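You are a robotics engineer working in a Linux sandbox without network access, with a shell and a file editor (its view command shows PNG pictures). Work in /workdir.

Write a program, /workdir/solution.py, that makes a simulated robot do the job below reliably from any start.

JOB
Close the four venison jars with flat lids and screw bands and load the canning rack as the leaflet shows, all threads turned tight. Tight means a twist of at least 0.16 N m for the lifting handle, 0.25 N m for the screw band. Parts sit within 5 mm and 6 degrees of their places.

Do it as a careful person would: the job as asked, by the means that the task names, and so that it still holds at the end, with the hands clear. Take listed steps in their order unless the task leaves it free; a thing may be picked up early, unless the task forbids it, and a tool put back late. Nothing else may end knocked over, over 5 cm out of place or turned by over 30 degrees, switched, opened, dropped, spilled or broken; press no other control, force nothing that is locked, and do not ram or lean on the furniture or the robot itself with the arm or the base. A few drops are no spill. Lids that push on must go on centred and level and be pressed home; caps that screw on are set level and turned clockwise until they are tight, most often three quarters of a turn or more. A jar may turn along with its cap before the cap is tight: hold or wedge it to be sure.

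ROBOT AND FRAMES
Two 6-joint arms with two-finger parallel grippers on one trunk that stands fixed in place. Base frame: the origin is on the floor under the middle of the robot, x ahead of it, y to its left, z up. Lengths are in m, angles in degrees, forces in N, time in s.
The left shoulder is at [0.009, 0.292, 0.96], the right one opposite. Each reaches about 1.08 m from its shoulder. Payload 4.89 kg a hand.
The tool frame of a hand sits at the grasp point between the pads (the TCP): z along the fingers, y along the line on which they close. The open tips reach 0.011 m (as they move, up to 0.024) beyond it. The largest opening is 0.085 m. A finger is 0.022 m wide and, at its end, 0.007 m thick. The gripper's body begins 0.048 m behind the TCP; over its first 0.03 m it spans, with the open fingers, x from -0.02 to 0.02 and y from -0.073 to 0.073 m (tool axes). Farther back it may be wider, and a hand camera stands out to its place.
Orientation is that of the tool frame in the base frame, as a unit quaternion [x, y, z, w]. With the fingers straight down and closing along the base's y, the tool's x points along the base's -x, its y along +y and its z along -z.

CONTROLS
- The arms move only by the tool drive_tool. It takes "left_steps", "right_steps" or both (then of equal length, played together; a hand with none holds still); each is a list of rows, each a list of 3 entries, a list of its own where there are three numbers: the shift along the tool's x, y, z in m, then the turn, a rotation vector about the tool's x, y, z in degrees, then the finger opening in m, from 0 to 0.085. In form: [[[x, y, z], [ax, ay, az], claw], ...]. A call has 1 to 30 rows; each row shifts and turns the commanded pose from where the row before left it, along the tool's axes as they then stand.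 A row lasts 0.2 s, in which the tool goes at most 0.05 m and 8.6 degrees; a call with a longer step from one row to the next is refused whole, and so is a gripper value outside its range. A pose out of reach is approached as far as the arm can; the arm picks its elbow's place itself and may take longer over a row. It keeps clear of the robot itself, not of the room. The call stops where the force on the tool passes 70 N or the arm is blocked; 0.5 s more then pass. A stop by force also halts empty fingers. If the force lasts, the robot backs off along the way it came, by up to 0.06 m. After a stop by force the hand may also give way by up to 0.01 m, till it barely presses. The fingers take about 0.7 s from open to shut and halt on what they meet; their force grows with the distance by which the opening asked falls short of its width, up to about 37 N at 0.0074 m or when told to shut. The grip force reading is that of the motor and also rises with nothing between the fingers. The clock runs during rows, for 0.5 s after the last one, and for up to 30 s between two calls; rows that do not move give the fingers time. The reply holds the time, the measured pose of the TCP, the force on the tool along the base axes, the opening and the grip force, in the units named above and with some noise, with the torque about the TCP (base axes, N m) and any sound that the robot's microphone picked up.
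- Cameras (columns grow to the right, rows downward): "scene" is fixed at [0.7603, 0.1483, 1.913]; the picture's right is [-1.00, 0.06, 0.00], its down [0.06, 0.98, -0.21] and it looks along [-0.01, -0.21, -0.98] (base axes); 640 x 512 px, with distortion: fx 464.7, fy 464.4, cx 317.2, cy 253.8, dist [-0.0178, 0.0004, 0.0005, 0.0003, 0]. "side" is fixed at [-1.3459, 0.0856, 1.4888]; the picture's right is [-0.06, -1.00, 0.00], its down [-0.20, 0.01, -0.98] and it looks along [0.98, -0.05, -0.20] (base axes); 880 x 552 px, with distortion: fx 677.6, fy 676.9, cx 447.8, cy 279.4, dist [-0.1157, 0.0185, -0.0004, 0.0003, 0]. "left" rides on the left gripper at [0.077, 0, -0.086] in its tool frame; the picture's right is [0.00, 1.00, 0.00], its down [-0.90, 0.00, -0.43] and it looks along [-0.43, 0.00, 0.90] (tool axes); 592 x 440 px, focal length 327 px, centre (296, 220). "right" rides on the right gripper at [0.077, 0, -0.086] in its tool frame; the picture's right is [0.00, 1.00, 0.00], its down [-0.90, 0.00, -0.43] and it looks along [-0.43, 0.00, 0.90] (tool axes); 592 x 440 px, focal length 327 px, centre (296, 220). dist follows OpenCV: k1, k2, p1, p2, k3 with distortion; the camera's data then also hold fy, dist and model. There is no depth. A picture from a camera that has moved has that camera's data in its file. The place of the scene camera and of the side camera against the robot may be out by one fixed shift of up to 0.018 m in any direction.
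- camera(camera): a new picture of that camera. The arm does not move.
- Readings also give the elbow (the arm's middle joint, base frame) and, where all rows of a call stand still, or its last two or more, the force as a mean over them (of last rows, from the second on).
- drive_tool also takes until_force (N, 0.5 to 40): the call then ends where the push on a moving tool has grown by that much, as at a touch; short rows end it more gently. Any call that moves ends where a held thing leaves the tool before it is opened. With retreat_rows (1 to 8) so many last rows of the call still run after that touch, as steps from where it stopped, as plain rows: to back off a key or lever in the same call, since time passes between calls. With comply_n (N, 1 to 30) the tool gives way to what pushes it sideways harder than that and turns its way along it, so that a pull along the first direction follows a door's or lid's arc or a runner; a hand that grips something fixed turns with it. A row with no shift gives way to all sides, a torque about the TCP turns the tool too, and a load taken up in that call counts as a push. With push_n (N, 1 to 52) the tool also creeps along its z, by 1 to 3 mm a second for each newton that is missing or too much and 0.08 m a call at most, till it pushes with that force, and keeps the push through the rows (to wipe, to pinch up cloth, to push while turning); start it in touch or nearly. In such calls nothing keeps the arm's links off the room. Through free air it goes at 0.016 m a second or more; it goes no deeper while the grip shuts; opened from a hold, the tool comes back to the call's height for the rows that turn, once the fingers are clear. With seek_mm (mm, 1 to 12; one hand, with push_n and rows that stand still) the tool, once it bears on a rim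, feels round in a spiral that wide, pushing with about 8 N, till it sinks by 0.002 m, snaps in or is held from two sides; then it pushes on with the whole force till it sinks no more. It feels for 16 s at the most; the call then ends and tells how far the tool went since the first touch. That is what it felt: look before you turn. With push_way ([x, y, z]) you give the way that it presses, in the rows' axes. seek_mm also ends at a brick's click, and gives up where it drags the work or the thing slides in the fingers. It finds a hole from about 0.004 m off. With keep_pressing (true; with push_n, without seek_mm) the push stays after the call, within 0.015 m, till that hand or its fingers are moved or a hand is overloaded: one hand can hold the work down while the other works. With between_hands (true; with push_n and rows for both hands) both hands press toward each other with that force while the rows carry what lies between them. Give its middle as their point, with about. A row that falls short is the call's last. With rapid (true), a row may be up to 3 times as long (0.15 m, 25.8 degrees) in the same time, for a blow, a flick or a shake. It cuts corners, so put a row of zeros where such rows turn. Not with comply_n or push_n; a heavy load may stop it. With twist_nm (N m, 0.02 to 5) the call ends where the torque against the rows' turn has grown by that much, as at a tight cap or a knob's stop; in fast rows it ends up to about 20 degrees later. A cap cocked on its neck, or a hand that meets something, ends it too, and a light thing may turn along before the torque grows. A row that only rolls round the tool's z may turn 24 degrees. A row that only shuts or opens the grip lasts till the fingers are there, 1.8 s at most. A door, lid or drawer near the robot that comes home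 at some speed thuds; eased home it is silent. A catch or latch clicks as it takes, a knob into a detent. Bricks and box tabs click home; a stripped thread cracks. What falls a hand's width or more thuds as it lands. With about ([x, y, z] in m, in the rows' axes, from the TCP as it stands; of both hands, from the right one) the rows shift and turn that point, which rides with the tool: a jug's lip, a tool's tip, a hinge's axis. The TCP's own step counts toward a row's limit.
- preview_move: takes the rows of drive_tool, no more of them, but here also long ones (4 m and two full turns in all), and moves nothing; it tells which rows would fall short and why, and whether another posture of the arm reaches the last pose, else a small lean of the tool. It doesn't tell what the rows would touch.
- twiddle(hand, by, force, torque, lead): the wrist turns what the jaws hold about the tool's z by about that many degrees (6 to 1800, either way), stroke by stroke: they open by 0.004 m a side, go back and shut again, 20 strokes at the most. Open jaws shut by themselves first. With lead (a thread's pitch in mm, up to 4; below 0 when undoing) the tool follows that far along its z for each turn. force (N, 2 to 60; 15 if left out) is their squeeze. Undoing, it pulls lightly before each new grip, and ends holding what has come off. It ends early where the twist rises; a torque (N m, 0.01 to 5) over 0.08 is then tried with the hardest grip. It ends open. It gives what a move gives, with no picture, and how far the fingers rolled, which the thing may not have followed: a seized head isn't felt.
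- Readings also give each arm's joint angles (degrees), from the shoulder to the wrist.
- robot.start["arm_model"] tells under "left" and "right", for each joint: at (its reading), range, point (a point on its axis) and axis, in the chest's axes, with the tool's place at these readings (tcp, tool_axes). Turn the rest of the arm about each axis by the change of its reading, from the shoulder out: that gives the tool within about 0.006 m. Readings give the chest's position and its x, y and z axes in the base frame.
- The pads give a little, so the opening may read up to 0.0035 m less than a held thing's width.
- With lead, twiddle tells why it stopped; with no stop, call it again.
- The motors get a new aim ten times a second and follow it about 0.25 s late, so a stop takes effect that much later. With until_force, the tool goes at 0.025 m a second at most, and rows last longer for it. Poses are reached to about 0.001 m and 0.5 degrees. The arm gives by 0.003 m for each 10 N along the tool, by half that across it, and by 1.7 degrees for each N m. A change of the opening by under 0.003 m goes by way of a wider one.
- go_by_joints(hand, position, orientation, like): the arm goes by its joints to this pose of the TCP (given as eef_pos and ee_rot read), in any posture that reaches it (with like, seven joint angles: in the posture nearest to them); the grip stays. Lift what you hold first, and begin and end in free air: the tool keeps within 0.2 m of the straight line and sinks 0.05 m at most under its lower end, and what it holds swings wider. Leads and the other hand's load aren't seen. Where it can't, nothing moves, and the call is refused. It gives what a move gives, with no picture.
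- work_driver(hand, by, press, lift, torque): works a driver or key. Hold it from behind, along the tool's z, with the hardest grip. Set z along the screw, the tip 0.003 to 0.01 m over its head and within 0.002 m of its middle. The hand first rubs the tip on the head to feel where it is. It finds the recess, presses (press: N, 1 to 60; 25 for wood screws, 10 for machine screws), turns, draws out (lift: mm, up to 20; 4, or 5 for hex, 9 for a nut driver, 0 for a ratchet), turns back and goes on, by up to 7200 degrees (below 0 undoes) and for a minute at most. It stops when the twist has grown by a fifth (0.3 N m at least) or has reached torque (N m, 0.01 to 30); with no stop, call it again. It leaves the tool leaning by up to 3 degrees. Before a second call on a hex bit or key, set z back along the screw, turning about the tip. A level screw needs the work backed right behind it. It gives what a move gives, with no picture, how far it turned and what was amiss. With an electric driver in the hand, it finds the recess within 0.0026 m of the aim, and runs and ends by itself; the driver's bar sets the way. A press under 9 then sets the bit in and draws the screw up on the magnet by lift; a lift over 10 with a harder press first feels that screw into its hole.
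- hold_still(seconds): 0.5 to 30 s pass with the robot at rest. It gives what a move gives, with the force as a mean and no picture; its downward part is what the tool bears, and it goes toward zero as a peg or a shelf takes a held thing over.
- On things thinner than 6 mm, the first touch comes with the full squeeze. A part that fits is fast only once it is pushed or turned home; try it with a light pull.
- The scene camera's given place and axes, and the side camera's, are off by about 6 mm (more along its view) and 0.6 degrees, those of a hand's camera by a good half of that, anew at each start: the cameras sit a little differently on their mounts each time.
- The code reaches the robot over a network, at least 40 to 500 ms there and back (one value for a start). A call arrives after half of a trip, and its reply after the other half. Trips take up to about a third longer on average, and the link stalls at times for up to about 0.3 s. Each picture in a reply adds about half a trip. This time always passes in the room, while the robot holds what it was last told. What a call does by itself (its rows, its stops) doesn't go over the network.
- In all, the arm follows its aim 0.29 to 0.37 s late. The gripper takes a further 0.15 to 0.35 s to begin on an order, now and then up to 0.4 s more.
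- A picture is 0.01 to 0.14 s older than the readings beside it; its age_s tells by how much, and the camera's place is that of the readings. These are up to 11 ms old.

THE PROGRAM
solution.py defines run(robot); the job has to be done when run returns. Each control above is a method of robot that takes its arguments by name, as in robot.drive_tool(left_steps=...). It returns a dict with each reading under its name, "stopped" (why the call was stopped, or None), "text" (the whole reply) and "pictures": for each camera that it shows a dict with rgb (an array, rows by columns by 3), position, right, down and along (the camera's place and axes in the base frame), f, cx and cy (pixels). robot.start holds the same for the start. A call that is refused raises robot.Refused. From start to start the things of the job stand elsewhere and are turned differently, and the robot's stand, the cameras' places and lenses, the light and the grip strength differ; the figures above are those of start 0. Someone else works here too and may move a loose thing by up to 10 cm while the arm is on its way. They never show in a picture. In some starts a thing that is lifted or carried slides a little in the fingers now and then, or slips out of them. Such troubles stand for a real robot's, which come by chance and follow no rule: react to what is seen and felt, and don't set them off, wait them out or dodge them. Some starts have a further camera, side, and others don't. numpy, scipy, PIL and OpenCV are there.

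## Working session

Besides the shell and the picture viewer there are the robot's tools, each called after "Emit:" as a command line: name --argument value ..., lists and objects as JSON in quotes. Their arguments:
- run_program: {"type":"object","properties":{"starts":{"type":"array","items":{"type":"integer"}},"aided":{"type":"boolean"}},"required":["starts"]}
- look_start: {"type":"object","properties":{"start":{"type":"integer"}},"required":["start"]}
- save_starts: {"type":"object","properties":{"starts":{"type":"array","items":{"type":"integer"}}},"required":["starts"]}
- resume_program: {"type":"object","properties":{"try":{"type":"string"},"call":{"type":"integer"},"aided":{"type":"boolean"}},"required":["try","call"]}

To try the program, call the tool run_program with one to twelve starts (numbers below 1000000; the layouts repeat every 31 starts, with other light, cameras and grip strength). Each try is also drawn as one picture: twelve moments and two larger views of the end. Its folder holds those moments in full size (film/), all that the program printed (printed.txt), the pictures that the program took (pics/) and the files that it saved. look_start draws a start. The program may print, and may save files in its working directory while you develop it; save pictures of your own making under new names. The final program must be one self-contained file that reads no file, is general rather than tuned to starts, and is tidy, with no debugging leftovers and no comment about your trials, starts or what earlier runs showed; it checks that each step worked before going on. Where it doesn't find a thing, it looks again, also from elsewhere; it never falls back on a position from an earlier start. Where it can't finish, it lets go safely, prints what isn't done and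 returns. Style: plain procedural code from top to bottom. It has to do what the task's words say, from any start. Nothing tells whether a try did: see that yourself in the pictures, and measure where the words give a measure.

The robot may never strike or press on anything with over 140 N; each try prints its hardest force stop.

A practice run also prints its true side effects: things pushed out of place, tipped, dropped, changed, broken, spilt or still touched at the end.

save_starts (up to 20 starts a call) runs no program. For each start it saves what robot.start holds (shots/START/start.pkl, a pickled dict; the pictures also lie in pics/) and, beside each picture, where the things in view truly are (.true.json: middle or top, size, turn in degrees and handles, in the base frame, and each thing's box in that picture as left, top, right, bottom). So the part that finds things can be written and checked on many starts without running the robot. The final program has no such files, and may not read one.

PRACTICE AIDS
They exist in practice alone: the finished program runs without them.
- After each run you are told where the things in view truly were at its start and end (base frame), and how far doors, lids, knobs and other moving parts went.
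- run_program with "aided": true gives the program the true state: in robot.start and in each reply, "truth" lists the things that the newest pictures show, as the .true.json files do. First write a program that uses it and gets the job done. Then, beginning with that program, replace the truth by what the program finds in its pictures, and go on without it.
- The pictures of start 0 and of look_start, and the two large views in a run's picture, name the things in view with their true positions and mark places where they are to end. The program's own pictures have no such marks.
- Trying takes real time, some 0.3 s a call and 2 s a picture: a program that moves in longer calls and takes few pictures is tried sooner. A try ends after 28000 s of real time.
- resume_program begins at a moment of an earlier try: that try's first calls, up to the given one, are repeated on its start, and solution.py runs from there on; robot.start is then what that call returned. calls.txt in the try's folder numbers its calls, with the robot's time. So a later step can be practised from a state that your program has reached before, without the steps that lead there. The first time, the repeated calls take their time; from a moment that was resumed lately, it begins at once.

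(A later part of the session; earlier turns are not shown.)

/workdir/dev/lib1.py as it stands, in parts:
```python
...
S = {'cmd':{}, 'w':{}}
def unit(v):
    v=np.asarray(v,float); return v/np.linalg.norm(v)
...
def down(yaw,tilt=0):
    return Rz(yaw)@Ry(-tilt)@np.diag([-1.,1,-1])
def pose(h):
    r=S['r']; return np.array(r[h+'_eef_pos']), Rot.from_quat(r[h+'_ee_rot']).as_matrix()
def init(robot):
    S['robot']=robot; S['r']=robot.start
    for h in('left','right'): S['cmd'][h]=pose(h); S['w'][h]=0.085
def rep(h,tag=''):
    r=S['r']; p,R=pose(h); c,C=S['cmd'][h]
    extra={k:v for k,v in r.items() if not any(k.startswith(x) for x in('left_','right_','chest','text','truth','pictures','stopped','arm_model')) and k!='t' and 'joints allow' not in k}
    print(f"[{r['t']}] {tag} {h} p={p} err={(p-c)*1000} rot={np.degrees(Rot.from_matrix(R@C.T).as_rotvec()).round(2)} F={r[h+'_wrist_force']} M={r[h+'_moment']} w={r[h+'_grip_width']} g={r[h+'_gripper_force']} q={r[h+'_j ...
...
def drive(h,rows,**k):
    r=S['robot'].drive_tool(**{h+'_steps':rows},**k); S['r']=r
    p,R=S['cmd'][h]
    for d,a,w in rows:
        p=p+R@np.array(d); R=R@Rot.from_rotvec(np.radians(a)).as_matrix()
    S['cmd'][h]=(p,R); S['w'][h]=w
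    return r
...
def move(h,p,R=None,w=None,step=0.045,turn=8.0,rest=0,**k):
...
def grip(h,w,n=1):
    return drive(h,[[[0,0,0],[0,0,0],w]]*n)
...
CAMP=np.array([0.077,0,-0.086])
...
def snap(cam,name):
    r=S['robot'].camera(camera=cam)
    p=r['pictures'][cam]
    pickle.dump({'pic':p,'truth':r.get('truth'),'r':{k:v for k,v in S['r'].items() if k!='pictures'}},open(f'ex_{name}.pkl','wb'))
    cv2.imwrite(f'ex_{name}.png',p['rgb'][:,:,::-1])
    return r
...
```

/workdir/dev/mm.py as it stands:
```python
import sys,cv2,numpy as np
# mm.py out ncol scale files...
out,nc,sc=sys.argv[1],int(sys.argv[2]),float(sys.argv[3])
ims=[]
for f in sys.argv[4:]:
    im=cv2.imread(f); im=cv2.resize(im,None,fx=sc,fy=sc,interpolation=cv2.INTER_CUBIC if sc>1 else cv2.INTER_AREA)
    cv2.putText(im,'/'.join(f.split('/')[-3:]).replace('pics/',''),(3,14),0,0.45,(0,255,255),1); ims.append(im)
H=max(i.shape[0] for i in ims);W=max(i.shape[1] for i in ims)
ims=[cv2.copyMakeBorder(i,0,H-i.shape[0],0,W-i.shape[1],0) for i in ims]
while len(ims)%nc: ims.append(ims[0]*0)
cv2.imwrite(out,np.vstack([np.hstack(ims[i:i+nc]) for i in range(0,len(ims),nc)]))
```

```bash
cd /workdir; D=runs/005_start0; cut -c1-330 $D/printed.txt | head -75;  python3 dev/mm.py dev/a.png 3 1.05 $D/ex_jarpre.png $D/ex_jarin.png $D/ex_jarheld.png $D/ex_jarover.png $D/ex_jarset.png
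```

```text
[2.0] a left p=[0.6406 0.0125 1.0694] err=[ 1.9904  2.1096 -1.368 ] rot=[-0.06  0.15  0.08] F=[0.6, -0.1, 0.8] M=[0.01, 0.04, -0.01] w=0.0852 g=0.0 q=[24.1, 28.9, 0.0, 64.0, 92.7, 89.9, -20.8] stop=None {}
[3.1] still left p=[0.6404 0.0126 1.0697] err=[ 1.7904  2.2096 -1.068 ] rot=[-0.11  0.04  0.08] F=[-0.6, 1.2, -0.4] M=[-0.01, 0.02, -0.03] w=0.0852 g=0.1 q=[24.1, 28.8, 0.0, 64.2, 93.0, 89.9, -20.8] stop=None {}
[4.2] still left p=[0.6405 0.0126 1.0697] err=[ 1.8904  2.2096 -1.068 ] rot=[-0.11  0.04  0.08] F=[0.8, -0.1, 0.6] M=[-0.02, 0.0, -0.03] w=0.0852 g=0.0 q=[24.1, 28.8, 0.0, 64.2, 93.0, 89.9, -20.8] stop=None {}
[6.9] b left p=[0.5002 0.3006 1.1492] err=[ 0.2  0.6 -0.8] rot=[-0.04  0.07  0.13] F=[0.4, -0.4, 0.8] M=[0.0, -0.02, 0.0] w=0.0852 g=0.1 q=[4.1, -14.7, 0.0, 108.1, 110.1, 101.1, 32.5] stop=None {}
[8.0] still left p=[0.5003 0.3003 1.1491] err=[ 0.3  0.3 -0.9] rot=[0.09 0.11 0.04] F=[0.1, 0.7, 0.6] M=[0.0, -0.01, 0.0] w=0.0852 g=0.0 q=[4.2, -14.6, 0.0, 108.0, 110.0, 101.2, 32.6] stop=None {}
[11.2] c left p=[0.5507 0.2694 1.0987] err=[ 0.7 -0.6 -1.3] rot=[-0.07  0.15 -0.13] F=[0.7, 0.1, -0.4] M=[0.02, -0.01, 0.0] w=0.0852 g=0.1 q=[1.9, 0.9, 0.0, 95.6, 96.3, 89.9, -38.2] stop=None {}
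[12.3] still left p=[0.5506 0.2694 1.0988] err=[ 0.6 -0.6 -1.2] rot=[-0.07  0.15 -0.13] F=[-0.4, 0.5, 0.6] M=[0.01, 0.02, 0.0] w=0.0852 g=0.0 q=[1.9, 0.8, 0.0, 95.6, 96.3, 89.9, -38.2] stop=None {}
[14.7] c left p=[0.5203 0.3305 1.0996] err=[ 0.3  0.5 -0.4] rot=[-0.11 -0.23  0.11] F=[1.7, -0.1, -0.5] M=[0.02, 0.0, 0.02] w=0.0852 g=0.0 q=[-5.7, -5.6, 0.0, 101.7, 96.3, 89.8, -5.6] stop=None {}
[15.7] still left p=[0.5203 0.3305 1.0995] err=[ 0.3  0.5 -0.5] rot=[-0.11 -0.23  0.11] F=[-0.9, 0.4, 0.2] M=[-0.02, 0.01, 0.04] w=0.0852 g=0.1 q=[-5.7, -5.6, 0.0, 101.7, 96.3, 89.8, -5.6] stop=None {}
[17.7] c left p=[0.521  0.3314 0.9514] err=[1.  1.4 1.4] rot=[-0.11 -0.23  0.11] F=[0.9, 0.6, 0.9] M=[0.02, 0.0, -0.03] w=0.0852 g=0.1 q=[-5.8, 0.9, 0.0, 118.4, 119.5, 89.8, -5.7] stop=None {}
[21.4] touch 0.085 left p=[0.5199 0.3297 0.9248] err=[-0.1 -0.3  9.8] rot=[ 0.   -0.23  0.11] F=[-0.1, 0.0, 0.6] M=[0.09, 0.0, 0.03] w=0.0852 g=0.7 q=[-5.5, 3.0, 0.0, 120.8, 124.0, 89.9, -5.5] stop=stopped in row 15 (left hand): the force on the tool changed by as much as was asked; the commanded pose now lies on the row's line,
t: 21.4
left_eef_pos: [0.5199, 0.3297, 0.9248]
left_ee_rot: [-0.001, 1.0, 0.0, 0.002]
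left_wrist_force: [-0.1, 0.0, 0.6]
left_moment: [0.09, 0.0, 0.03]
left_grip_width: 0.0852
left_gripper_force: 0.7
left_joint angles: [-5.5, 3.0, 0.0, 120.8, 124.0, 89.9, -5.5]
left_elbow: [0.0822, 0.4138, 1.3849]
right_eef_pos: [0.522, -0.2043, 1.1975]
right_ee_rot: [0.0, 1.0, 0.0, 0.0]
right_wrist_force: [-1.1, 0.3, -0.1]
right_moment: [-0.02, -0.01, 0.01]
right_grip_width: 0.0851
right_gripper_force: 0.1
right_joint angles: [9.8, 0.5, 0.0, 81.5, 82.0, 90.0, 9.8]
right_elbow: [0.0631, -0.4145, 1.3864]
left joints allow a turn about the tool's z of: [170.0, -180.0]
chest position: [0.0001, 0.0001, 0.9601]
chest axes: [[1.0, 0.0, 0.0], [0.0, 1.0, 0.0], [0.0, 0.0, 1.0]]
stopped in row 15 (left hand): the force on the tool changed by as much as was asked; the commanded pose now lies on the row's line, as far along as the tool got
[22.5] still left p=[0.5199 0.3298 0.9249] err=[-0.1 -0.2  9.9] rot=[-0.11 -0.23  0.11] F=[1.0, -0.1, 1.1] M=[0.01, 0.02, 0.0] w=0.0852 g=0.3 q=[-5.6, 3.0, 0.0, 120.8, 124.0, 89.9, -5.5] stop=None {}
[24.6] up 20 left p=[0.5195 0.3296 0.9448] err=[-0.5 -0.4  9.8] rot=[-0.11  0.11  0.11] F=[0.2, 0.2, 0.0] M=[-0.02, -0.04, -0.02] w=0.0852 g=0.2 q=[-5.6, 1.4, 0.0, 118.9, 120.2, 89.9, -5.5] stop=None {}
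[26.0] c left p=[0.5195 0.3308 0.9499] err=[-0.5  0.8 -0.1] rot=[-0.11  0.11  0.11] F=[-0.1, 0.1, -0.3] M=[-0.02, -0.02, 0.04] w=0.0625 g=0.0 q=[-5.7, 1.0, 0.0, 118.4, 119.4, 89.9, -5.6] stop=None {}
[28.9] touch 0.062 left p=[0.5197 0.3311 0.9323] err=[-0.3  1.1 17.3] rot=[-0.    0.11  0.  ] F=[1.1, 0.2, 0.9] M=[0.05, -0.03, -0.02] w=0.0625 g=0.3 q=[-5.7, 2.4, 0.0, 120.0, 122.3, 90.0, -5.6] stop=stopped in row 12 (left hand): the force on the tool changed by as much as was asked; the commanded pose now lies on the row's lin
[30.0] still left p=[0.5197 0.3311 0.9324] err=[-0.3  1.1 17.4] rot=[-0.11  0.11  0.11] F=[0.1, 1.1, -0.1] M=[0.01, -0.03, 0.01] w=0.0625 g=0.1 q=[-5.7, 2.4, 0.0, 120.0, 122.3, 89.9, -5.7] stop=None {}
[32.1] up 20 left p=[0.5206 0.3313 0.9517] err=[ 0.6  1.3 16.7] rot=[-0.11  0.11  0.11] F=[-1.2, -0.2, -0.5] M=[0.0, -0.02, 0.0] w=0.0625 g=0.1 q=[-5.7, 1.0, 0.0, 118.1, 119.0, 89.9, -5.7] stop=None {}
[33.5] c left p=[0.5195 0.3301 0.9504] err=[-0.5  0.1  0.4] rot=[ 0.34 -0.34 -0.34] F=[0.5, 0.1, -0.9] M=[0.01, 0.01, -0.03] w=0.0544 g=0.0 q=[-5.4, 0.9, 0.0, 118.6, 119.8, 90.3, -5.7] stop=None {}
[36.4] touch 0.054 left p=[0.5201 0.3299 0.9341] err=[ 0.1 -0.1 19.1] rot=[ 0.23 -0.23 -0.34] F=[0.3, -0.1, 0.0] M=[-0.04, 0.0, 0.01] w=0.0544 g=0.3 q=[-5.4, 2.2, 0.0, 119.9, 122.4, 90.2, -5.7] stop=stopped in row 11 (left hand): the force on the tool changed by as much as was asked; the commanded pose now lies on the row's line
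[37.5] still left p=[0.5209 0.3299 0.9343] err=[ 0.9 -0.1 19.3] rot=[ 0.34 -0.23 -0.34] F=[0.7, 0.5, 0.4] M=[0.0, -0.03, -0.01] w=0.0544 g=0.1 q=[-5.4, 2.4, 0.0, 119.8, 122.5, 90.3, -5.7] stop=None {}
[39.5] up 20 left p=[0.521  0.3298 0.9548] err=[ 1.  -0.2 19.8] rot=[ 0.34 -0.34 -0.34] F=[0.3, 0.0, -0.3] M=[0.03, 0.02, -0.03] w=0.0544 g=0.0 q=[-5.4, 0.8, 0.0, 118.0, 119.1, 90.3, -5.7] stop=None {}
[40.9] c left p=[0.5201 0.3299 0.9493] err=[ 0.1 -0.1 -0.7] rot=[-0.23  0.34  0.23] F=[-0.2, -0.3, 0.2] M=[-0.01, 0.0, -0.01] w=0.0186 g=0.0 q=[-5.6, 1.2, 0.0, 118.3, 119.2, 89.9, -5.4] stop=None {}
[43.1] touch 0.018 left p=[0.5193 0.3303 0.9381] err=[-0.7  0.3 23.1] rot=[-0.11  0.34  0.23] F=[-0.7, -1.0, 2.1] M=[-0.01, -0.02, 0.0] w=0.0186 g=0.1 q=[-5.6, 2.0, 0.0, 119.4, 121.1, 89.9, -5.4] stop=stopped in row 8 (left hand): the force on the tool changed by as much as was asked; the commanded pose now lies on the row's lin
[44.2] still left p=[0.5193 0.3303 0.9381] err=[-0.7  0.3 23.1] rot=[-0.23  0.34  0.23] F=[0.3, -0.1, 0.3] M=[0.0, -0.01, -0.02] w=0.0186 g=0.1 q=[-5.6, 2.0, 0.0, 119.4, 121.1, 89.9, -5.5] stop=None {}
[46.2] up 20 left p=[0.5201 0.33   0.9572] err=[ 0.1  0.  22.2] rot=[-0.23  0.34  0.23] F=[-0.8, 0.1, 0.0] M=[0.02, -0.04, -0.02] w=0.0186 g=0.0 q=[-5.6, 0.7, 0.0, 117.6, 117.9, 89.9, -5.4] stop=None {}
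{'stopped': None, 'text': 'left hand would fall short: row 1 (row 1: joint 3 at its end (1 is at the shoulder); short by 0.174 m and 0.0 degrees; no clear posture reaches the last pose from here)', 'left hand would fall short': 'row 1 (row 1: joint 3 at its end (1 is at the shoulder); short by 0.174 m and 0.0 degrees; no clear p
[51.7] in left p=[0.5579 0.1368 0.9819] err=[-1.1 -1.2 -0.1] rot=[ 0.34 -0.23 -0.23] F=[0.3, -0.7, 0.1] M=[0.0, -0.03, 0.0] w=0.0852 g=0.1 q=[16.2, 12.9, 0.0, 99.7, 112.7, 90.3, 16.0] stop=None {}
[54.1] grip left p=[0.5579 0.1367 0.982 ] err=[-1.1 -1.3  0. ] rot=[ 0.34 -0.23 -0.23] F=[0.2, -0.2, -0.2] M=[0.01, 0.0, -0.01] w=0.0596 g=36.5 q=[16.2, 12.9, 0.0, 99.7, 112.7, 90.3, 16.0] stop=None {}
[55.2] still left p=[0.5579 0.1367 0.982 ] err=[-1.1 -1.3  0. ] rot=[ 0.34 -0.23 -0.23] F=[-0.6, -0.6, 0.3] M=[0.01, 0.02, 0.02] w=0.0596 g=36.9 q=[16.2, 12.9, 0.0, 99.7, 112.7, 90.3, 16.0] stop=None {}
[57.2] lift left p=[0.5574 0.1389 1.1102] err=[-1.6  0.9  0.2] rot=[ 0.34 -0.23 -0.23] F=[0.2, -0.4, -2.1] M=[0.01, -0.02, 0.0] w=0.0596 g=37.0 q=[16.1, 8.7, 0.0, 85.4, 94.2, 90.3, 15.8] stop=None {}
[{'name': 'venison jar', 'centre': [0.461, 0.066, 0.96], 'size': [0.06, 0.06, 0.092], 'yaw': -23.0, 'tilt': 0, 'foot_top_z': [0.914, 1.006]}, {'name': 'venison jar', 'centre': [0.558, 0.139, 1.088], 'size': [0.06, 0.06, 0.092], 'yaw': 38.0, 'tilt': 0, 'foot_top_z': [1.042, 1.134]}, {'name': 'venison jar', 'centre': [0.477, 0.196
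[60.9] over left p=[ 0.7206 -0.0072  1.023 ] err=[-1.4  0.8  3. ] rot=[ 0.34 -0.23 -0.23] F=[-0.9, -0.1, -2.9] M=[-0.02, 0.01, 0.02] w=0.0596 g=36.7 q=[23.2, 41.8, 0.0, 49.9, 91.8, 90.3, 23.0] stop=None {}
[63.9] down left p=[ 0.7206 -0.0093  0.9879] err=[-1.4 -1.3 17.9] rot=[ 0.34 -0.23 -0.23] F=[-1.1, 0.2, -2.0] M=[-0.01, -0.03, -0.04] w=0.0596 g=36.6 q=[23.3, 42.4, 0.0, 54.0, 96.5, 90.3, 23.1] stop=stopped in row 12 (left hand): the force on the tool changed by as much as was asked; the commanded pose now lies on the row's line
[65.0] still left p=[ 0.7206 -0.0093  0.9879] err=[-1.4 -1.3 17.9] rot=[ 0.34 -0.23 -0.23] F=[-0.3, -0.6, -3.5] M=[-0.04, -0.02, 0.03] w=0.0596 g=36.4 q=[23.3, 42.4, 0.0, 53.9, 96.5, 90.3, 23.1] stop=None {}
[66.6] open left p=[ 0.7206 -0.0093  0.988 ] err=[-1.4 -1.3 18. ] rot=[ 0.34 -0.23 -0.23] F=[-0.2, 0.1, -0.1] M=[-0.05, -0.06, -0.01] w=0.0848 g=0.0 q=[23.3, 42.5, 0.0, 53.9, 96.4, 90.3, 23.1] stop=None {}
[{'name': 'venison jar', 'centre': [0.461, 0.066, 0.96], 'size': [0.06, 0.06, 0.092], 'yaw': -23.0, 'tilt': 0, 'foot_top_z': [0.914, 1.006]}, {'name': 'venison jar', 'centre': [0.722, -0.009, 0.966], 'size': [0.06, 0.06, 0.092], 'yaw': 38.0, 'tilt': 0, 'foot_top_z': [0.92, 1.012]}, {'name': 'venison jar', 'centre': [0.477, 0.196
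```

View /workdir/dev/a.png

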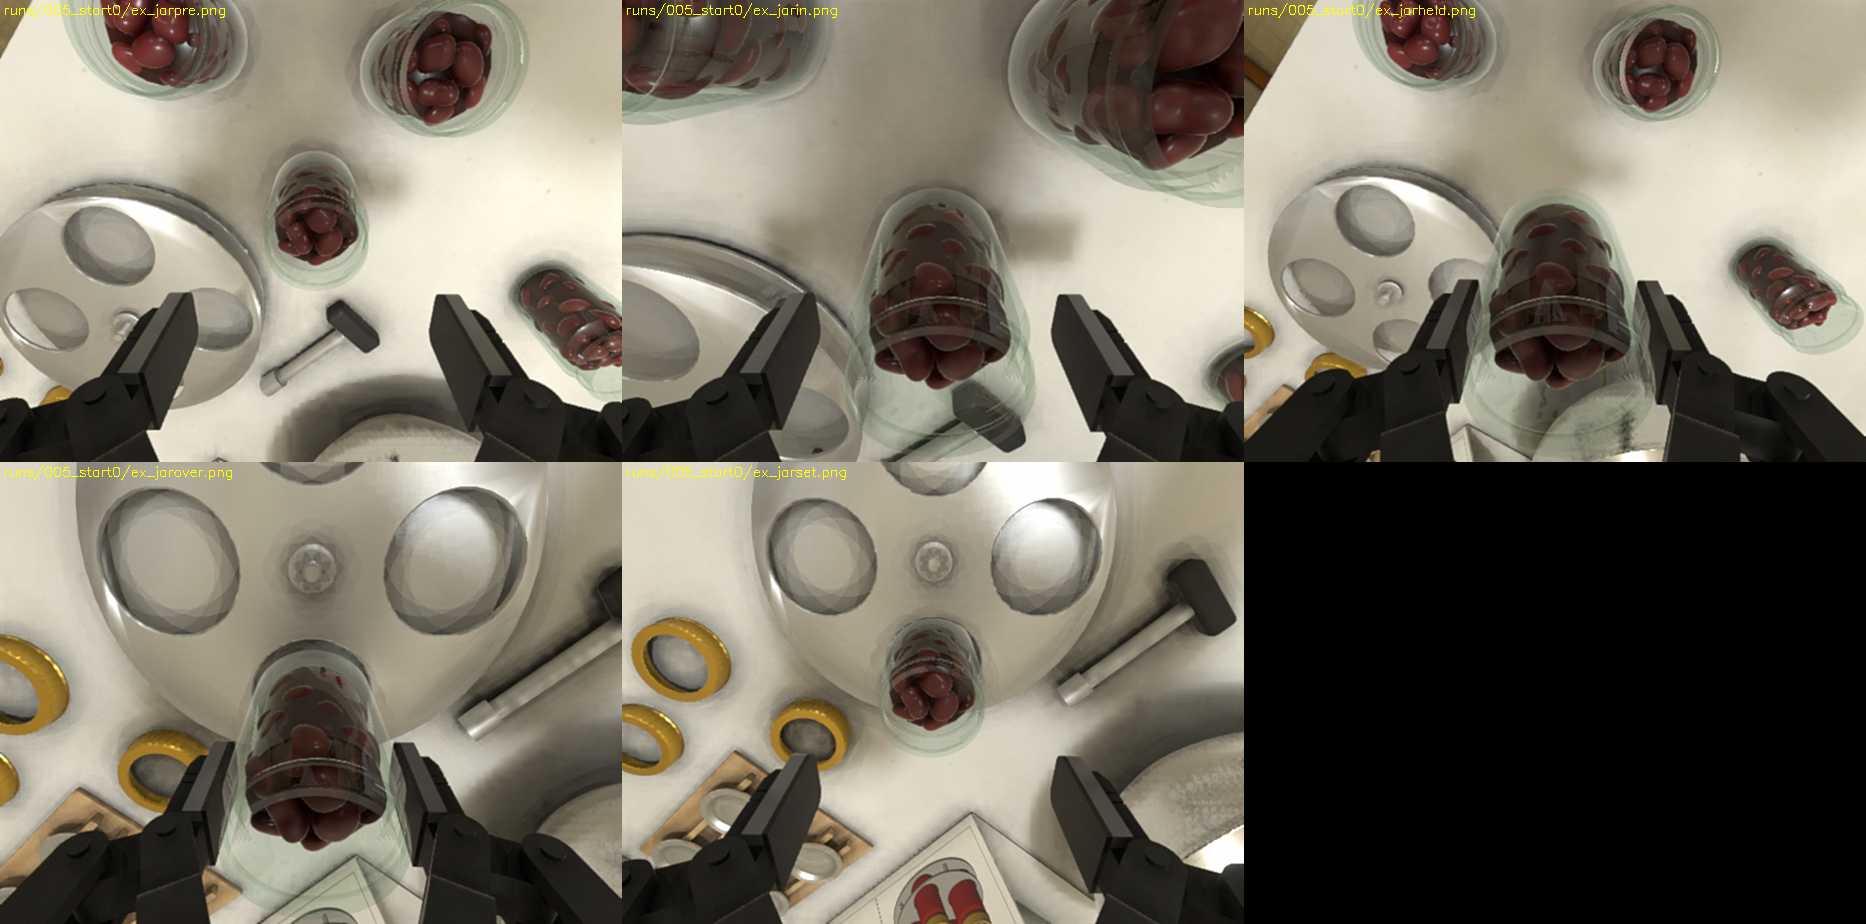

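```bash
cd /workdir; cat >> dev/lib1.py <<'E'
def settle(h,p,R=None,n=3,tol=0.0004):
    p=np.array(p,float)
    if R is None: R=S['cmd'][h][1]
    move(h,p,R,rest=1)
    for i in range(n):
        q,Q=pose(h); e=p-q
        if np.linalg.norm(e)<tol: break
        c,C=S['cmd'][h]
        move(h,c+e,rest=1)
    print('settled',i,(pose(h)[0]-p)*1000)
def touch(h,d,f=4,step=0.002,**k):
    c,C=S['cmd'][h]
    r=move(h,c+d,step=step,until_force=f,**k)
    if r['stopped']:
        u=unit(d); S['cmd'][h]=(c+u*((pose(h)[0]-c)@u),C)
    return r
def pt(r,*names):
    for t in r['truth']:
        if any(n in t['name'] for n in names): print('    ',t)
E
cat dev/lib1.py > solution.py; cat >> solution.py <<'E'
def run(robot):
    init(robot)
    h='left'
    rack=np.array([0.657,-0.008,0])
    for j,d in (([0.559,0.138,1.0],[0.065,0,1.0]),([0.461,0.066,1.0],[0,-0.065,1.0]),([0.477,0.196,1.0],[-0.065,0,1.0]),([0.647,0.333,1.0],[0,0.065,1.0])):
        j=np.array(j); t=rack+d
        move(h,j+[0,0,0.11],down(0),w=0.085)
        settle(h,j+[0,0,-0.018]); grip(h,0.0)
        move(h,j+[0,0,0.11]); move(h,t+[0,0,0.11]); settle(h,t+[0,0,0.02])
        touch(h,np.array([0,0,-0.05]),6,0.004); rep(h,'down')
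        grip(h,0.085); move(h,t+[0,0,0.11])
    r=snap(h,'jars'); pt(r,'jar','rack')
    move(h,[0.5,0.2,1.15],down(0))
E
```

```text
(no output)
```

Emit:
run_program --starts '[0]' --aided true

```text
start 0: the program ran to its end; ended at 90 s after 57 calls; force stops 0; side effects: none; picture: runs/006_start0/film.png
truly, at the start (base frame, m): canning rack middle [0.657, -0.008, 0.938], turned -45.0 degrees; venison jar middle [0.461, 0.066, 0.96], turned -23.0 degrees; flat lid middle [0.928, -0.121, 0.932], turned -46.0 degrees; venison jar middle [0.559, 0.138, 0.96], turned 38.0 degrees; flat lid middle [0.987, -0.184, 0.932], turned -46.0 degrees; venison jar middle [0.477, 0.196, 0.96], turned 92.0 degrees; flat lid middle [0.864, -0.182, 0.932], turned -46.0 degrees; venison jar middle [0.647, 0.333, 0.96], turned 147.0 degrees; flat lid middle [0.924, -0.244, 0.932], turned -46.0 degrees; lifting handle middle [0.716, 0.136, 0.923], turned 43.0 degrees; screw band middle [0.728, -0.192, 0.922], turned -57.0 degrees; screw band middle [0.797, -0.249, 0.922], turned 132.0 degrees; screw band middle [0.847, -0.35, 0.922], turned -29.0 degrees; screw band middle [0.793, -0.108, 0.922], turned -28.0 degrees
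truly, at the end (base frame, m): canning rack middle [0.657, -0.008, 0.938], turned -45.0 degrees; venison jar middle [0.657, -0.074, 0.966], turned -23.0 degrees; flat lid middle [0.928, -0.121, 0.932], turned -46.0 degrees; venison jar middle [0.721, -0.009, 0.966], turned 36.0 degrees; flat lid middle [0.987, -0.184, 0.932], turned -46.0 degrees; venison jar middle [0.592, -0.009, 0.966], turned 92.0 degrees; flat lid middle [0.864, -0.182, 0.932], turned -46.0 degrees; venison jar middle [0.658, 0.056, 0.966], turned 147.0 degrees; flat lid middle [0.924, -0.244, 0.932], turned -46.0 degrees; lifting handle middle [0.716, 0.136, 0.923], turned 43.0 degrees; screw band middle [0.728, -0.192, 0.922], turned -57.0 degrees; screw band middle [0.797, -0.249, 0.922], turned 132.0 degrees; screw band middle [0.847, -0.35, 0.922], turned -29.0 degrees; screw band middle [0.793, -0.108, 0.922], turned -28.0 degrees; steel mixing bowl middle [0.863, 0.226, 0.976], turned -45.0 degrees; measuring jug middle [0.735, 0.552, 0.986], turned 115.0 degrees
settled 2 [ 0.  -0.3  0.2]
settled 2 [-0.2  0.1 -0.3]
[17.4] down left p=[ 0.7215 -0.0089  0.9887] err=[-0.6 -0.5  0. ] rot=[0. 0. 0.] F=[-0.7, 0.2, -0.4] M=[0.01, -0.03, 0.03] w=0.0593 g=34.8 q=[23.1, 42.5, 0.0, 53.8, 96.3, 90.0, 23.1] stop=stopped in row 11 (left hand): the force on the tool changed by as much as was asked; the commanded pose now lies on the row's line, as far along as the tool got {}
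settled 2 [0.  0.1 0.1]
settled 2 [-0.2 -0.4  0. ]
[39.9] down left p=[ 0.6571 -0.0737  0.9881] err=[ 0.2 -0.2  0. ] rot=[0. 0. 0.] F=[0.5, -0.6, -1.7] M=[-0.01, 0.0, 0.02] w=0.0599 g=36.5 q=[29.6, 40.3, 0.0, 57.6, 98.0, 90.0, 29.6] stop=stopped in row 11 (left hand): the force on the tool changed by as much as was asked; the commanded pose now lies on the row's line, as far along as the tool got {}
settled 1 [-0.1  0.1 -0.3]
settled 2 [-0.2 -0.4  0.5]
[61.3] down left p=[ 0.5921 -0.0086  0.9879] err=[ 0.3 -0.7  0. ] rot=[0. 0. 0.] F=[-0.2, -0.3, -1.9] M=[0.0, -0.02, -0.01] w=0.0601 g=37.0 q=[27.6, 27.0, 0.0, 79.1, 106.1, 90.0, 27.6] stop=stopped in row 11 (left hand): the force on the tool changed by as much as was asked; the commanded pose now lies on the row's line, as far along as the tool got {}
settled 2 [-0.6  0.8 -0.5]
settled 2 [-0.2 -0.5  0.2]
[85.3] down left p=[0.6571 0.0563 0.9878] err=[0.6 0.6 0. ] rot=[0. 0. 0.] F=[-0.5, 0.4, -1.8] M=[0.01, -0.01, 0.01] w=0.0587 g=36.4 q=[20.3, 29.2, 0.0, 75.7, 104.9, 90.0, 20.3] stop=stopped in row 11 (left hand): the force on the tool changed by as much as was asked; the commanded pose now lies on the row's line, as far along as the tool got {}
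     {'name': 'canning rack', 'centre': [0.657, -0.008, 0.938], 'size': [0.208, 0.208, 0.049], 'yaw': -45.0, 'tilt': 0, 'foot_top_z': [0.914, 0.963]}
     {'name': 'venison jar', 'centre': [0.657, -0.074, 0.966], 'size': [0.06, 0.06, 0.092], 'yaw': -23.0, 'tilt': 0, 'foot_top_z': [0.92, 1.012]}
     {'name': 'venison jar', 'centre': [0.721, -0.009, 0.966], 'size': [0.06, 0.06, 0.092], 'yaw': 36.0, 'tilt': 0, 'foot_top_z': [0.92, 1.012]}
     {'name': 'venison jar', 'centre': [0.592, -0.009, 0.966], 'size': [0.06, 0.06, 0.092], 'yaw': 92.0, 'tilt': 0, 'foot_top_z': [0.92, 1.012]}
     {'name': 'venison jar', 'centre': [0.658, 0.056, 0.966], 'size': [0.06, 0.06, 0.092], 'yaw': 147.0, 'tilt': 0, 'foot_top_z': [0.92, 1.012]}
```

```bash
cd /workdir; cat >> dev/lib1.py <<'E'
def cam_to(h,eye,target,roll=0):
    """tool pose so that the camera sits at eye and looks at target; roll 180: camera above the gripper"""
    d=np.array(target)-eye; dist=np.linalg.norm(d)
    az=np.degrees(np.arctan2(d[1],d[0])); el=np.degrees(np.arcsin(-d[2]/dist))
    R=down(az,64.6-el)
    a=unit(d)
    R=Rot.from_rotvec(a*np.radians(roll)).as_matrix()@R
    return np.array(eye)-R@CAMP,R
E
cat dev/lib1.py > solution.py; cat >> solution.py <<'E'
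def run(robot):
    init(robot)
    h='right'
    l=np.array([0.864,-0.182,0.930])
    move(h,l+[0,0,0.12],down(-46),w=0.07)
    settle(h,l+[0,0,0.0202+0.02]); snap(h,'lidpre')
    settle(h,l+[0,0,0.0202-0.001]); snap(h,'lidin'); rep(h,'in')
    grip(h,0.045); rep(h,'grip'); 
    move(h,l+[0,0,0.16],rest=2); r=snap(h,'lidheld'); pt(r,'lid'); rep(h,'held')
    move(h,[0.66,-0.12,1.2],down(0),rest=2)
    p,R=cam_to('left',np.array([0.5,0.06,1.16]),[0.66,-0.12,1.21])
    move('left',p,R,rest=2); rep('left'); r=snap('left','side1'); pt(r,'lid')
    move(h,[0.62,-0.075,1.16],down(-48),rest=2); r=snap('left','side2'); pt(r,'lid')
    move(h,[0.62,-0.075,1.16],down(42),rest=2); r=snap('left','side3'); pt(r,'lid')
    t=np.array([0.657,-0.074,1.012])
    move(h,t+[0,0,0.1],down(42))
    p,R=cam_to('left',np.array([0.53,-0.0,1.05]),t+[0,0,0.02]);  p,R=cam_to('left',np.array([0.50,-0.09,1.05]),t+[0,0,0.02])
    move('left',p+[0,0,0.07],R); 
    settle(h,t+[0,0,0.03]); snap(h,'lidover'); snap('left','side4')
    touch(h,np.array([0,0,-0.02]),3,0.001); rep(h,'down'); r=snap('left','side5'); pt(r,'lid')
    grip(h,0.07); move(h,t+[0,0,0.07],rest=2); r=snap(h,'lidset'); pt(r,'lid'); snap('left','side6')
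E
sed -i "s/p,R=cam_to('left',np.array(\[0.53,-0.0,1.05\]),t+\[0,0,0.02\]);  p,R=cam_to('left',np.array(\[0.50,-0.09,1.05\]),t+\[0,0,0.02\])/p,R=cam_to('left',np.array([0.47,-0.05,1.05]),t+[0,0,0.0])/; s/move('left',p+\[0,0,0.07\],R); /move('left',p,R,rest=2); rep('left')/" solution.py; tail -8 solution.py
```

```text
    move(h,[0.62,-0.075,1.16],down(42),rest=2); r=snap('left','side3'); pt(r,'lid')
    t=np.array([0.657,-0.074,1.012])
    move(h,t+[0,0,0.1],down(42))
    p,R=cam_to('left',np.array([0.47,-0.05,1.05]),t+[0,0,0.0])
    move('left',p,R,rest=2); rep('left')
    settle(h,t+[0,0,0.03]); snap(h,'lidover'); snap('left','side4')
    touch(h,np.array([0,0,-0.02]),3,0.001); rep(h,'down'); r=snap('left','side5'); pt(r,'lid')
    grip(h,0.07); move(h,t+[0,0,0.07],rest=2); r=snap(h,'lidset'); pt(r,'lid'); snap('left','side6')
```

Emit:
resume_program --try "runs/006_start0" --call 57 --aided true

```text
start 0: the program ran to its end; ended at 133 s after 33 calls; force stops 0; side effects: none; picture: runs/007_start0/film.png
truly, at the start (base frame, m): canning rack middle [0.657, -0.008, 0.938], turned -45.0 degrees; venison jar middle [0.461, 0.066, 0.96], turned -23.0 degrees; flat lid middle [0.928, -0.121, 0.932], turned -46.0 degrees; venison jar middle [0.559, 0.138, 0.96], turned 38.0 degrees; flat lid middle [0.987, -0.184, 0.932], turned -46.0 degrees; venison jar middle [0.477, 0.196, 0.96], turned 92.0 degrees; flat lid middle [0.864, -0.182, 0.932], turned -46.0 degrees; venison jar middle [0.647, 0.333, 0.96], turned 147.0 degrees; flat lid middle [0.924, -0.244, 0.932], turned -46.0 degrees; lifting handle middle [0.716, 0.136, 0.923], turned 43.0 degrees; screw band middle [0.728, -0.192, 0.922], turned -57.0 degrees; screw band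 middle [0.797, -0.249, 0.922], turned 132.0 degrees; screw band middle [0.847, -0.35, 0.922], turned -29.0 degrees; screw band middle [0.793, -0.108, 0.922], turned -28.0 degrees
truly, at the end (base frame, m): canning rack middle [0.657, -0.008, 0.938], turned -45.0 degrees; venison jar middle [0.657, -0.074, 0.966], turned -23.0 degrees; flat lid middle [0.928, -0.121, 0.932], turned -46.0 degrees; venison jar middle [0.721, -0.009, 0.966], turned 36.0 degrees; flat lid middle [0.987, -0.184, 0.932], turned -46.0 degrees; venison jar middle [0.592, -0.009, 0.966], turned 92.0 degrees; flat lid middle [0.657, -0.074, 1.011], turned 41.0 degrees; venison jar middle [0.658, 0.056, 0.966], turned 147.0 degrees; flat lid middle [0.924, -0.244, 0.932], turned -46.0 degrees; lifting handle middle [0.716, 0.136, 0.923], turned 43.0 degrees; screw band middle [0.728, -0.192, 0.922], turned -57.0 degrees; screw band middle [0.797, -0.249, 0.922], turned 132.0 degrees; screw band middle [0.847, -0.35, 0.922], turned -29.0 degrees; screw band middle [0.793, -0.108, 0.922], turned -28.0 degrees; ribbed draining board middle [0.926, -0.183, 0.922], turned -46.0 degrees; steel mixing bowl middle [0.863, 0.226, 0.976], turned -45.0 degrees
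z': [1.14, 1.145]}
     {'name': 'flat lid', 'centre': [0.924, -0.244, 0.932], 'size': [0.054, 0.054, 0.005], 'yaw': -46.0, 'tilt': 0, 'foot_top_z': [0.93, 0.935]}
     {'name': 'flat lid', 'centre': [0.928, -0.121, 0.932], 'size': [0.054, 0.054, 0.005], 'yaw': -46.0, 'tilt': 0, 'foot_top_z': [0.93, 0.935]}
     {'name': 'flat lid', 'centre': [0.987, -0.184, 0.932], 'size': [0.054, 0.054, 0.005], 'yaw': -46.0, 'tilt': 0, 'foot_top_z': [0.93, 0.935]}
     {'name': 'flat lid', 'centre': [0.62, -0.075, 1.143], 'size': [0.054, 0.054, 0.005], 'yaw': 42.0, 'tilt': 0, 'foot_top_z': [1.141, 1.146]}
     {'name': 'flat lid', 'centre': [0.924, -0.244, 0.932], 'size': [0.054, 0.054, 0.005], 'yaw': -46.0, 'tilt': 0, 'foot_top_z': [0.93, 0.935]}
[120.7]  left p=[ 0.582  -0.0649  1.0591] err=[-2.0515 -0.2624 -1.0491] rot=[0.33 0.21 0.03] F=[0.0, 0.3, -0.1] M=[0.04, 0.03, 0.0] w=0.0852 g=0.1 q=[40.7, 22.3, 0.0, 102.3, 172.4, 116.2, 21.4] stop=None {}
settled 2 [-0.4 -0.4  0.6]
[129.6] down right p=[ 0.6561 -0.0744  1.0308] err=[0.1 0.3 0. ] rot=[ 0.15 -0.07  0.09] F=[0.1, -0.6, 0.1] M=[-0.03, -0.02, 0.0] w=0.0542 g=36.2 q=[18.8, 26.5, 0.0, 73.5, 100.0, 89.9, -23.3] stop=stopped in row 15 (right hand): the force on the tool changed by as much as was asked; the commanded pose now lies on the row's line, as far along as the tool got {}
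     {'name': 'flat lid', 'centre': [0.928, -0.121, 0.932], 'size': [0.054, 0.054, 0.005], 'yaw': -46.0, 'tilt': 0, 'foot_top_z': [0.93, 0.935]}
     {'name': 'flat lid', 'centre': [0.987, -0.184, 0.932], 'size': [0.054, 0.054, 0.005], 'yaw': -46.0, 'tilt': 0, 'foot_top_z': [0.93, 0.935]}
     {'name': 'flat lid', 'centre': [0.657, -0.074, 1.014], 'size': [0.054, 0.054, 0.005], 'yaw': 42.0, 'tilt': 0, 'foot_top_z': [1.012, 1.017]}
     {'name': 'flat lid', 'centre': [0.924, -0.244, 0.932], 'size': [0.054, 0.054, 0.005], 'yaw': -46.0, 'tilt': 0, 'foot_top_z': [0.93, 0.935]}
     {'name': 'flat lid', 'centre': [0.928, -0.121, 0.932], 'size': [0.054, 0.054, 0.005], 'yaw': -46.0, 'tilt': 0, 'foot_top_z': [0.93, 0.935]}
     {'name': 'flat lid', 'centre': [0.987, -0.184, 0.932], 'size': [0.054, 0.054, 0.005], 'yaw': -46.0, 'tilt': 0, 'foot_top_z': [0.93, 0.935]}
     {'name': 'flat lid', 'centre': [0.657, -0.074, 1.011], 'size': [0.054, 0.054, 0.005], 'yaw': 41.0, 'tilt': 0, 'foot_top_z': [1.009, 1.014]}
     {'name': 'flat lid', 'centre': [0.924, -0.244, 0.932], 'size': [0.054, 0.054, 0.005], 'yaw': -46.0, 'tilt': 0, 'foot_top_z': [0.93, 0.935]}
```

```bash
cd /workdir; D=runs/007_start0; grep -v "name" $D/printed.txt | cut -c1-250;  python3 dev/mm.py dev/a.png 3 1.05 $D/ex_lidpre.png $D/ex_lidin.png $D/ex_lidheld.png $D/ex_side1.png $D/ex_side2.png $D/ex_side3.png $D/ex_lidover.png $D/ex_side4.png $D/ex_side5.png $D/ex_lidset.png $D/ex_side6.png runs/006_start0/ex_jars.png
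```

```text
settled 2 [-0.5  0.4 -0.5]
settled 1 [-0.2  0.1 -0.2]
[100.3] in right p=[ 0.8638 -0.1819  0.949 ] err=[ 0.1  0.4 -1. ] rot=[-0.06  0.15  0.1 ] F=[0.5, -0.6, -0.2] M=[0.01, 0.0, -0.02] w=0.0706 g=0.1 q=[7.3, 52.5, 0.0, 41.5, 93.9, 90.0, 53.2] stop=None {}
[102.5] grip right p=[ 0.8638 -0.182   0.9491] err=[ 0.1  0.3 -0.9] rot=[-0.06  0.15  0.1 ] F=[-0.4, -0.3, 0.0] M=[-0.03, 0.01, 0.01] w=0.0542 g=35.8 q=[7.3, 52.5, 0.0, 41.5, 93.9, 90.0, 53.2] stop=None {}
[104.4] held right p=[ 0.8626 -0.18    1.0898] err=[-1.4  2.  -0.2] rot=[-0.11  0.04  0.1 ] F=[0.0, 0.2, -0.6] M=[0.02, 0.04, -0.01] w=0.0542 g=36.4 q=[7.4, 61.6, 0.0, 2.7, 64.2, 90.0, 53.3] stop=None {}
[110.6]  left p=[ 0.5676 -0.0184  1.2147] err=[-0.0073 -2.3418  0.2077] rot=[0.27 0.36 0.1 ] F=[-0.1, 0.5, 0.1] M=[0.0, -0.02, 0.0] w=0.0852 g=0.0 q=[19.1, 7.5, 0.0, 113.9, 195.3, 61.7, -7.6] stop=None {}
[120.7]  left p=[ 0.582  -0.0649  1.0591] err=[-2.0515 -0.2624 -1.0491] rot=[0.33 0.21 0.03] F=[0.0, 0.3, -0.1] M=[0.04, 0.03, 0.0] w=0.0852 g=0.1 q=[40.7, 22.3, 0.0, 102.3, 172.4, 116.2, 21.4] stop=None {}
settled 2 [-0.4 -0.4  0.6]
[129.6] down right p=[ 0.6561 -0.0744  1.0308] err=[0.1 0.3 0. ] rot=[ 0.15 -0.07  0.09] F=[0.1, -0.6, 0.1] M=[-0.03, -0.02, 0.0] w=0.0542 g=36.2 q=[18.8, 26.5, 0.0, 73.5, 100.0, 89.9, -23.3] stop=stopped in row 15 (right hand): the force on the tool
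```

View /workdir/dev/a.png

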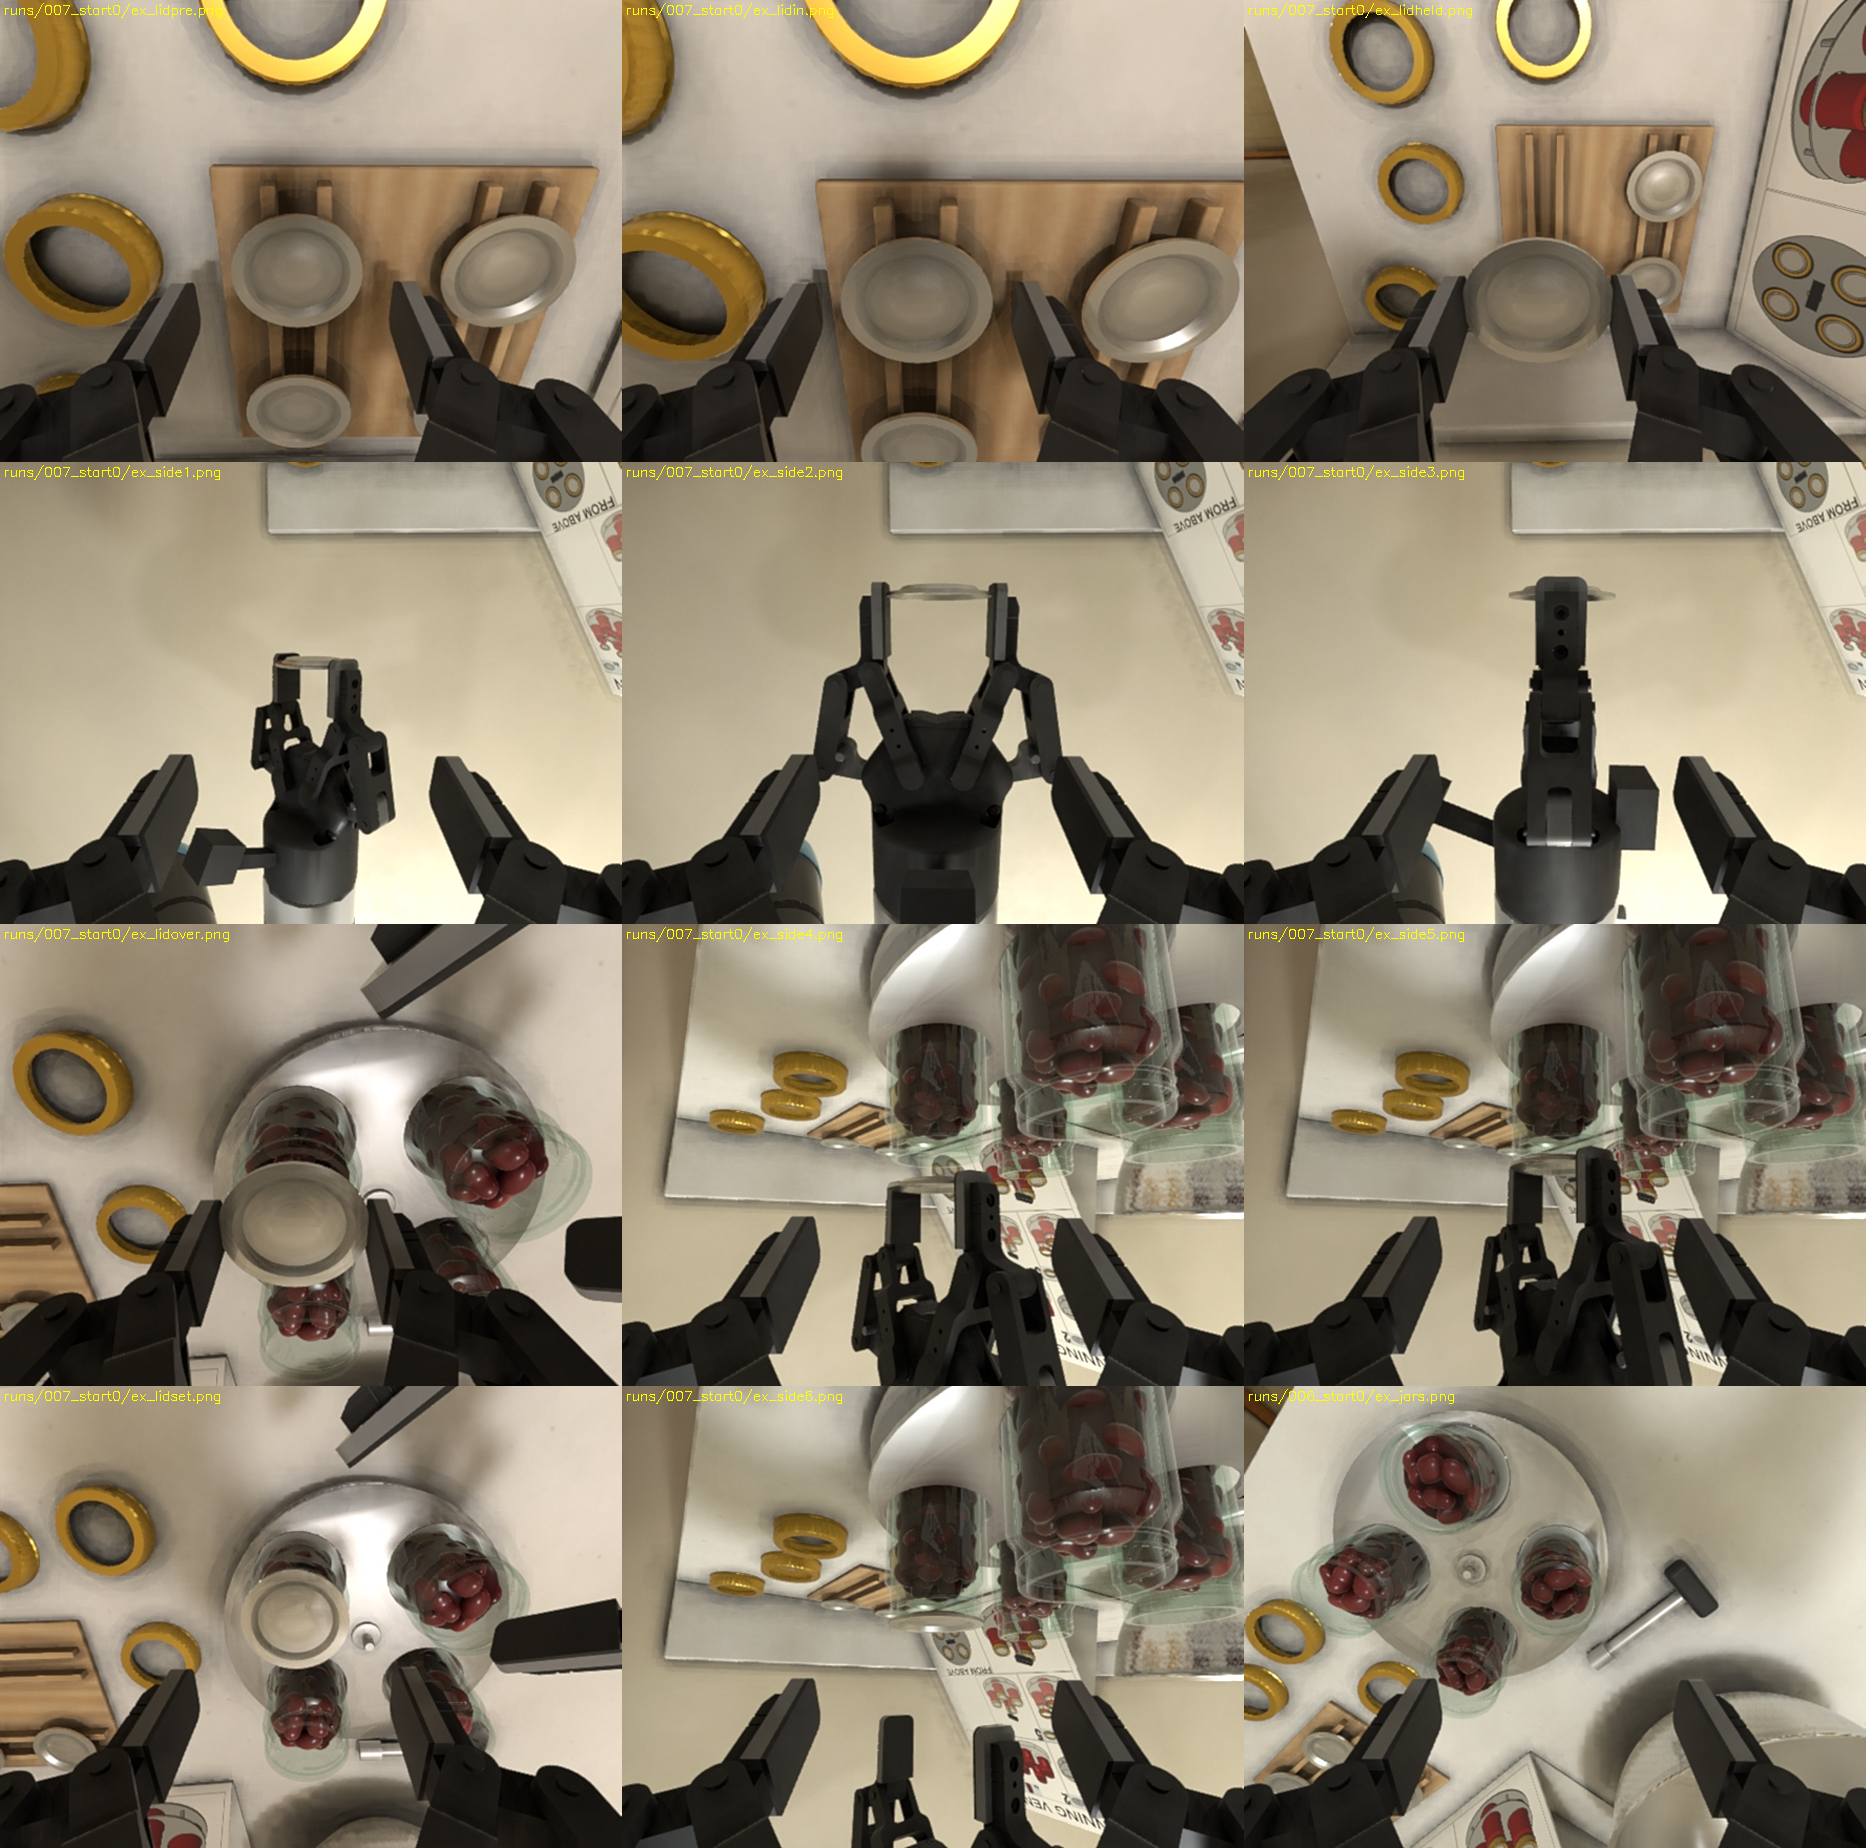

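```bash
cd /workdir; cat >> dev/lib1.py <<'E'
def near(r,name,p):
    T=[t for t in r['truth'] if name in t['name']]
    if not T: return None
    t=min(T,key=lambda t:np.linalg.norm(np.array(t['centre'][:2])-p[:2]))
    return (t['centre'],t['yaw'],t['tilt'],t['foot_top_z'])
E
cat dev/lib1.py > solution.py; cat >> solution.py <<'E'
def run(robot):
    init(robot)
    move('left',[0.45,0.1,1.15],down(0)); move('left',[0.45,0.3,1.2],down(0))
    h='right'
    b=np.array([0.728,-0.192,0.914])
    move(h,b+[0,0,0.16],down(0),w=0.08)
    settle(h,b+[0,0,0.0183+0.002]); snap(h,'bandin')
    grip(h,0.045); rep(h,'grip'); 
    move(h,b+[0,0,0.16],rest=2); r=snap(h,'bandheld'); print(near(r,'band',b)); rep(h,'held')
    t=np.array([0.657,-0.074,1.012])
    move(h,t+[0,0,0.06],down(170))
    settle(h,t+[0,0,0.028]); snap(h,'bandover'); rep(h)
    touch(h,np.array([0,0,-0.025]),4,0.001); rep(h,'down'); r=snap(h,'banddown'); print(near(r,'band',t),near(r,'jar',t),near(r,'lid',t))
    w=0.045
    for i in range(7):
        r=drive(h,[[[0,0,0],[0,0,8],w]]*5+[[[0,0,0],[0,0,0],w]]*2,push_n=8,twist_nm=0.4); rep(h,'turn'); 
        if i==0: print(r['text'])
        r2=snap(h,'turn%d'%i); print(near(r2,'band',t),near(r2,'jar',t),near(r2,'lid',t),near(r2,'rack',t))
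        if r['stopped']: break
E
```

```text
(no output)
```

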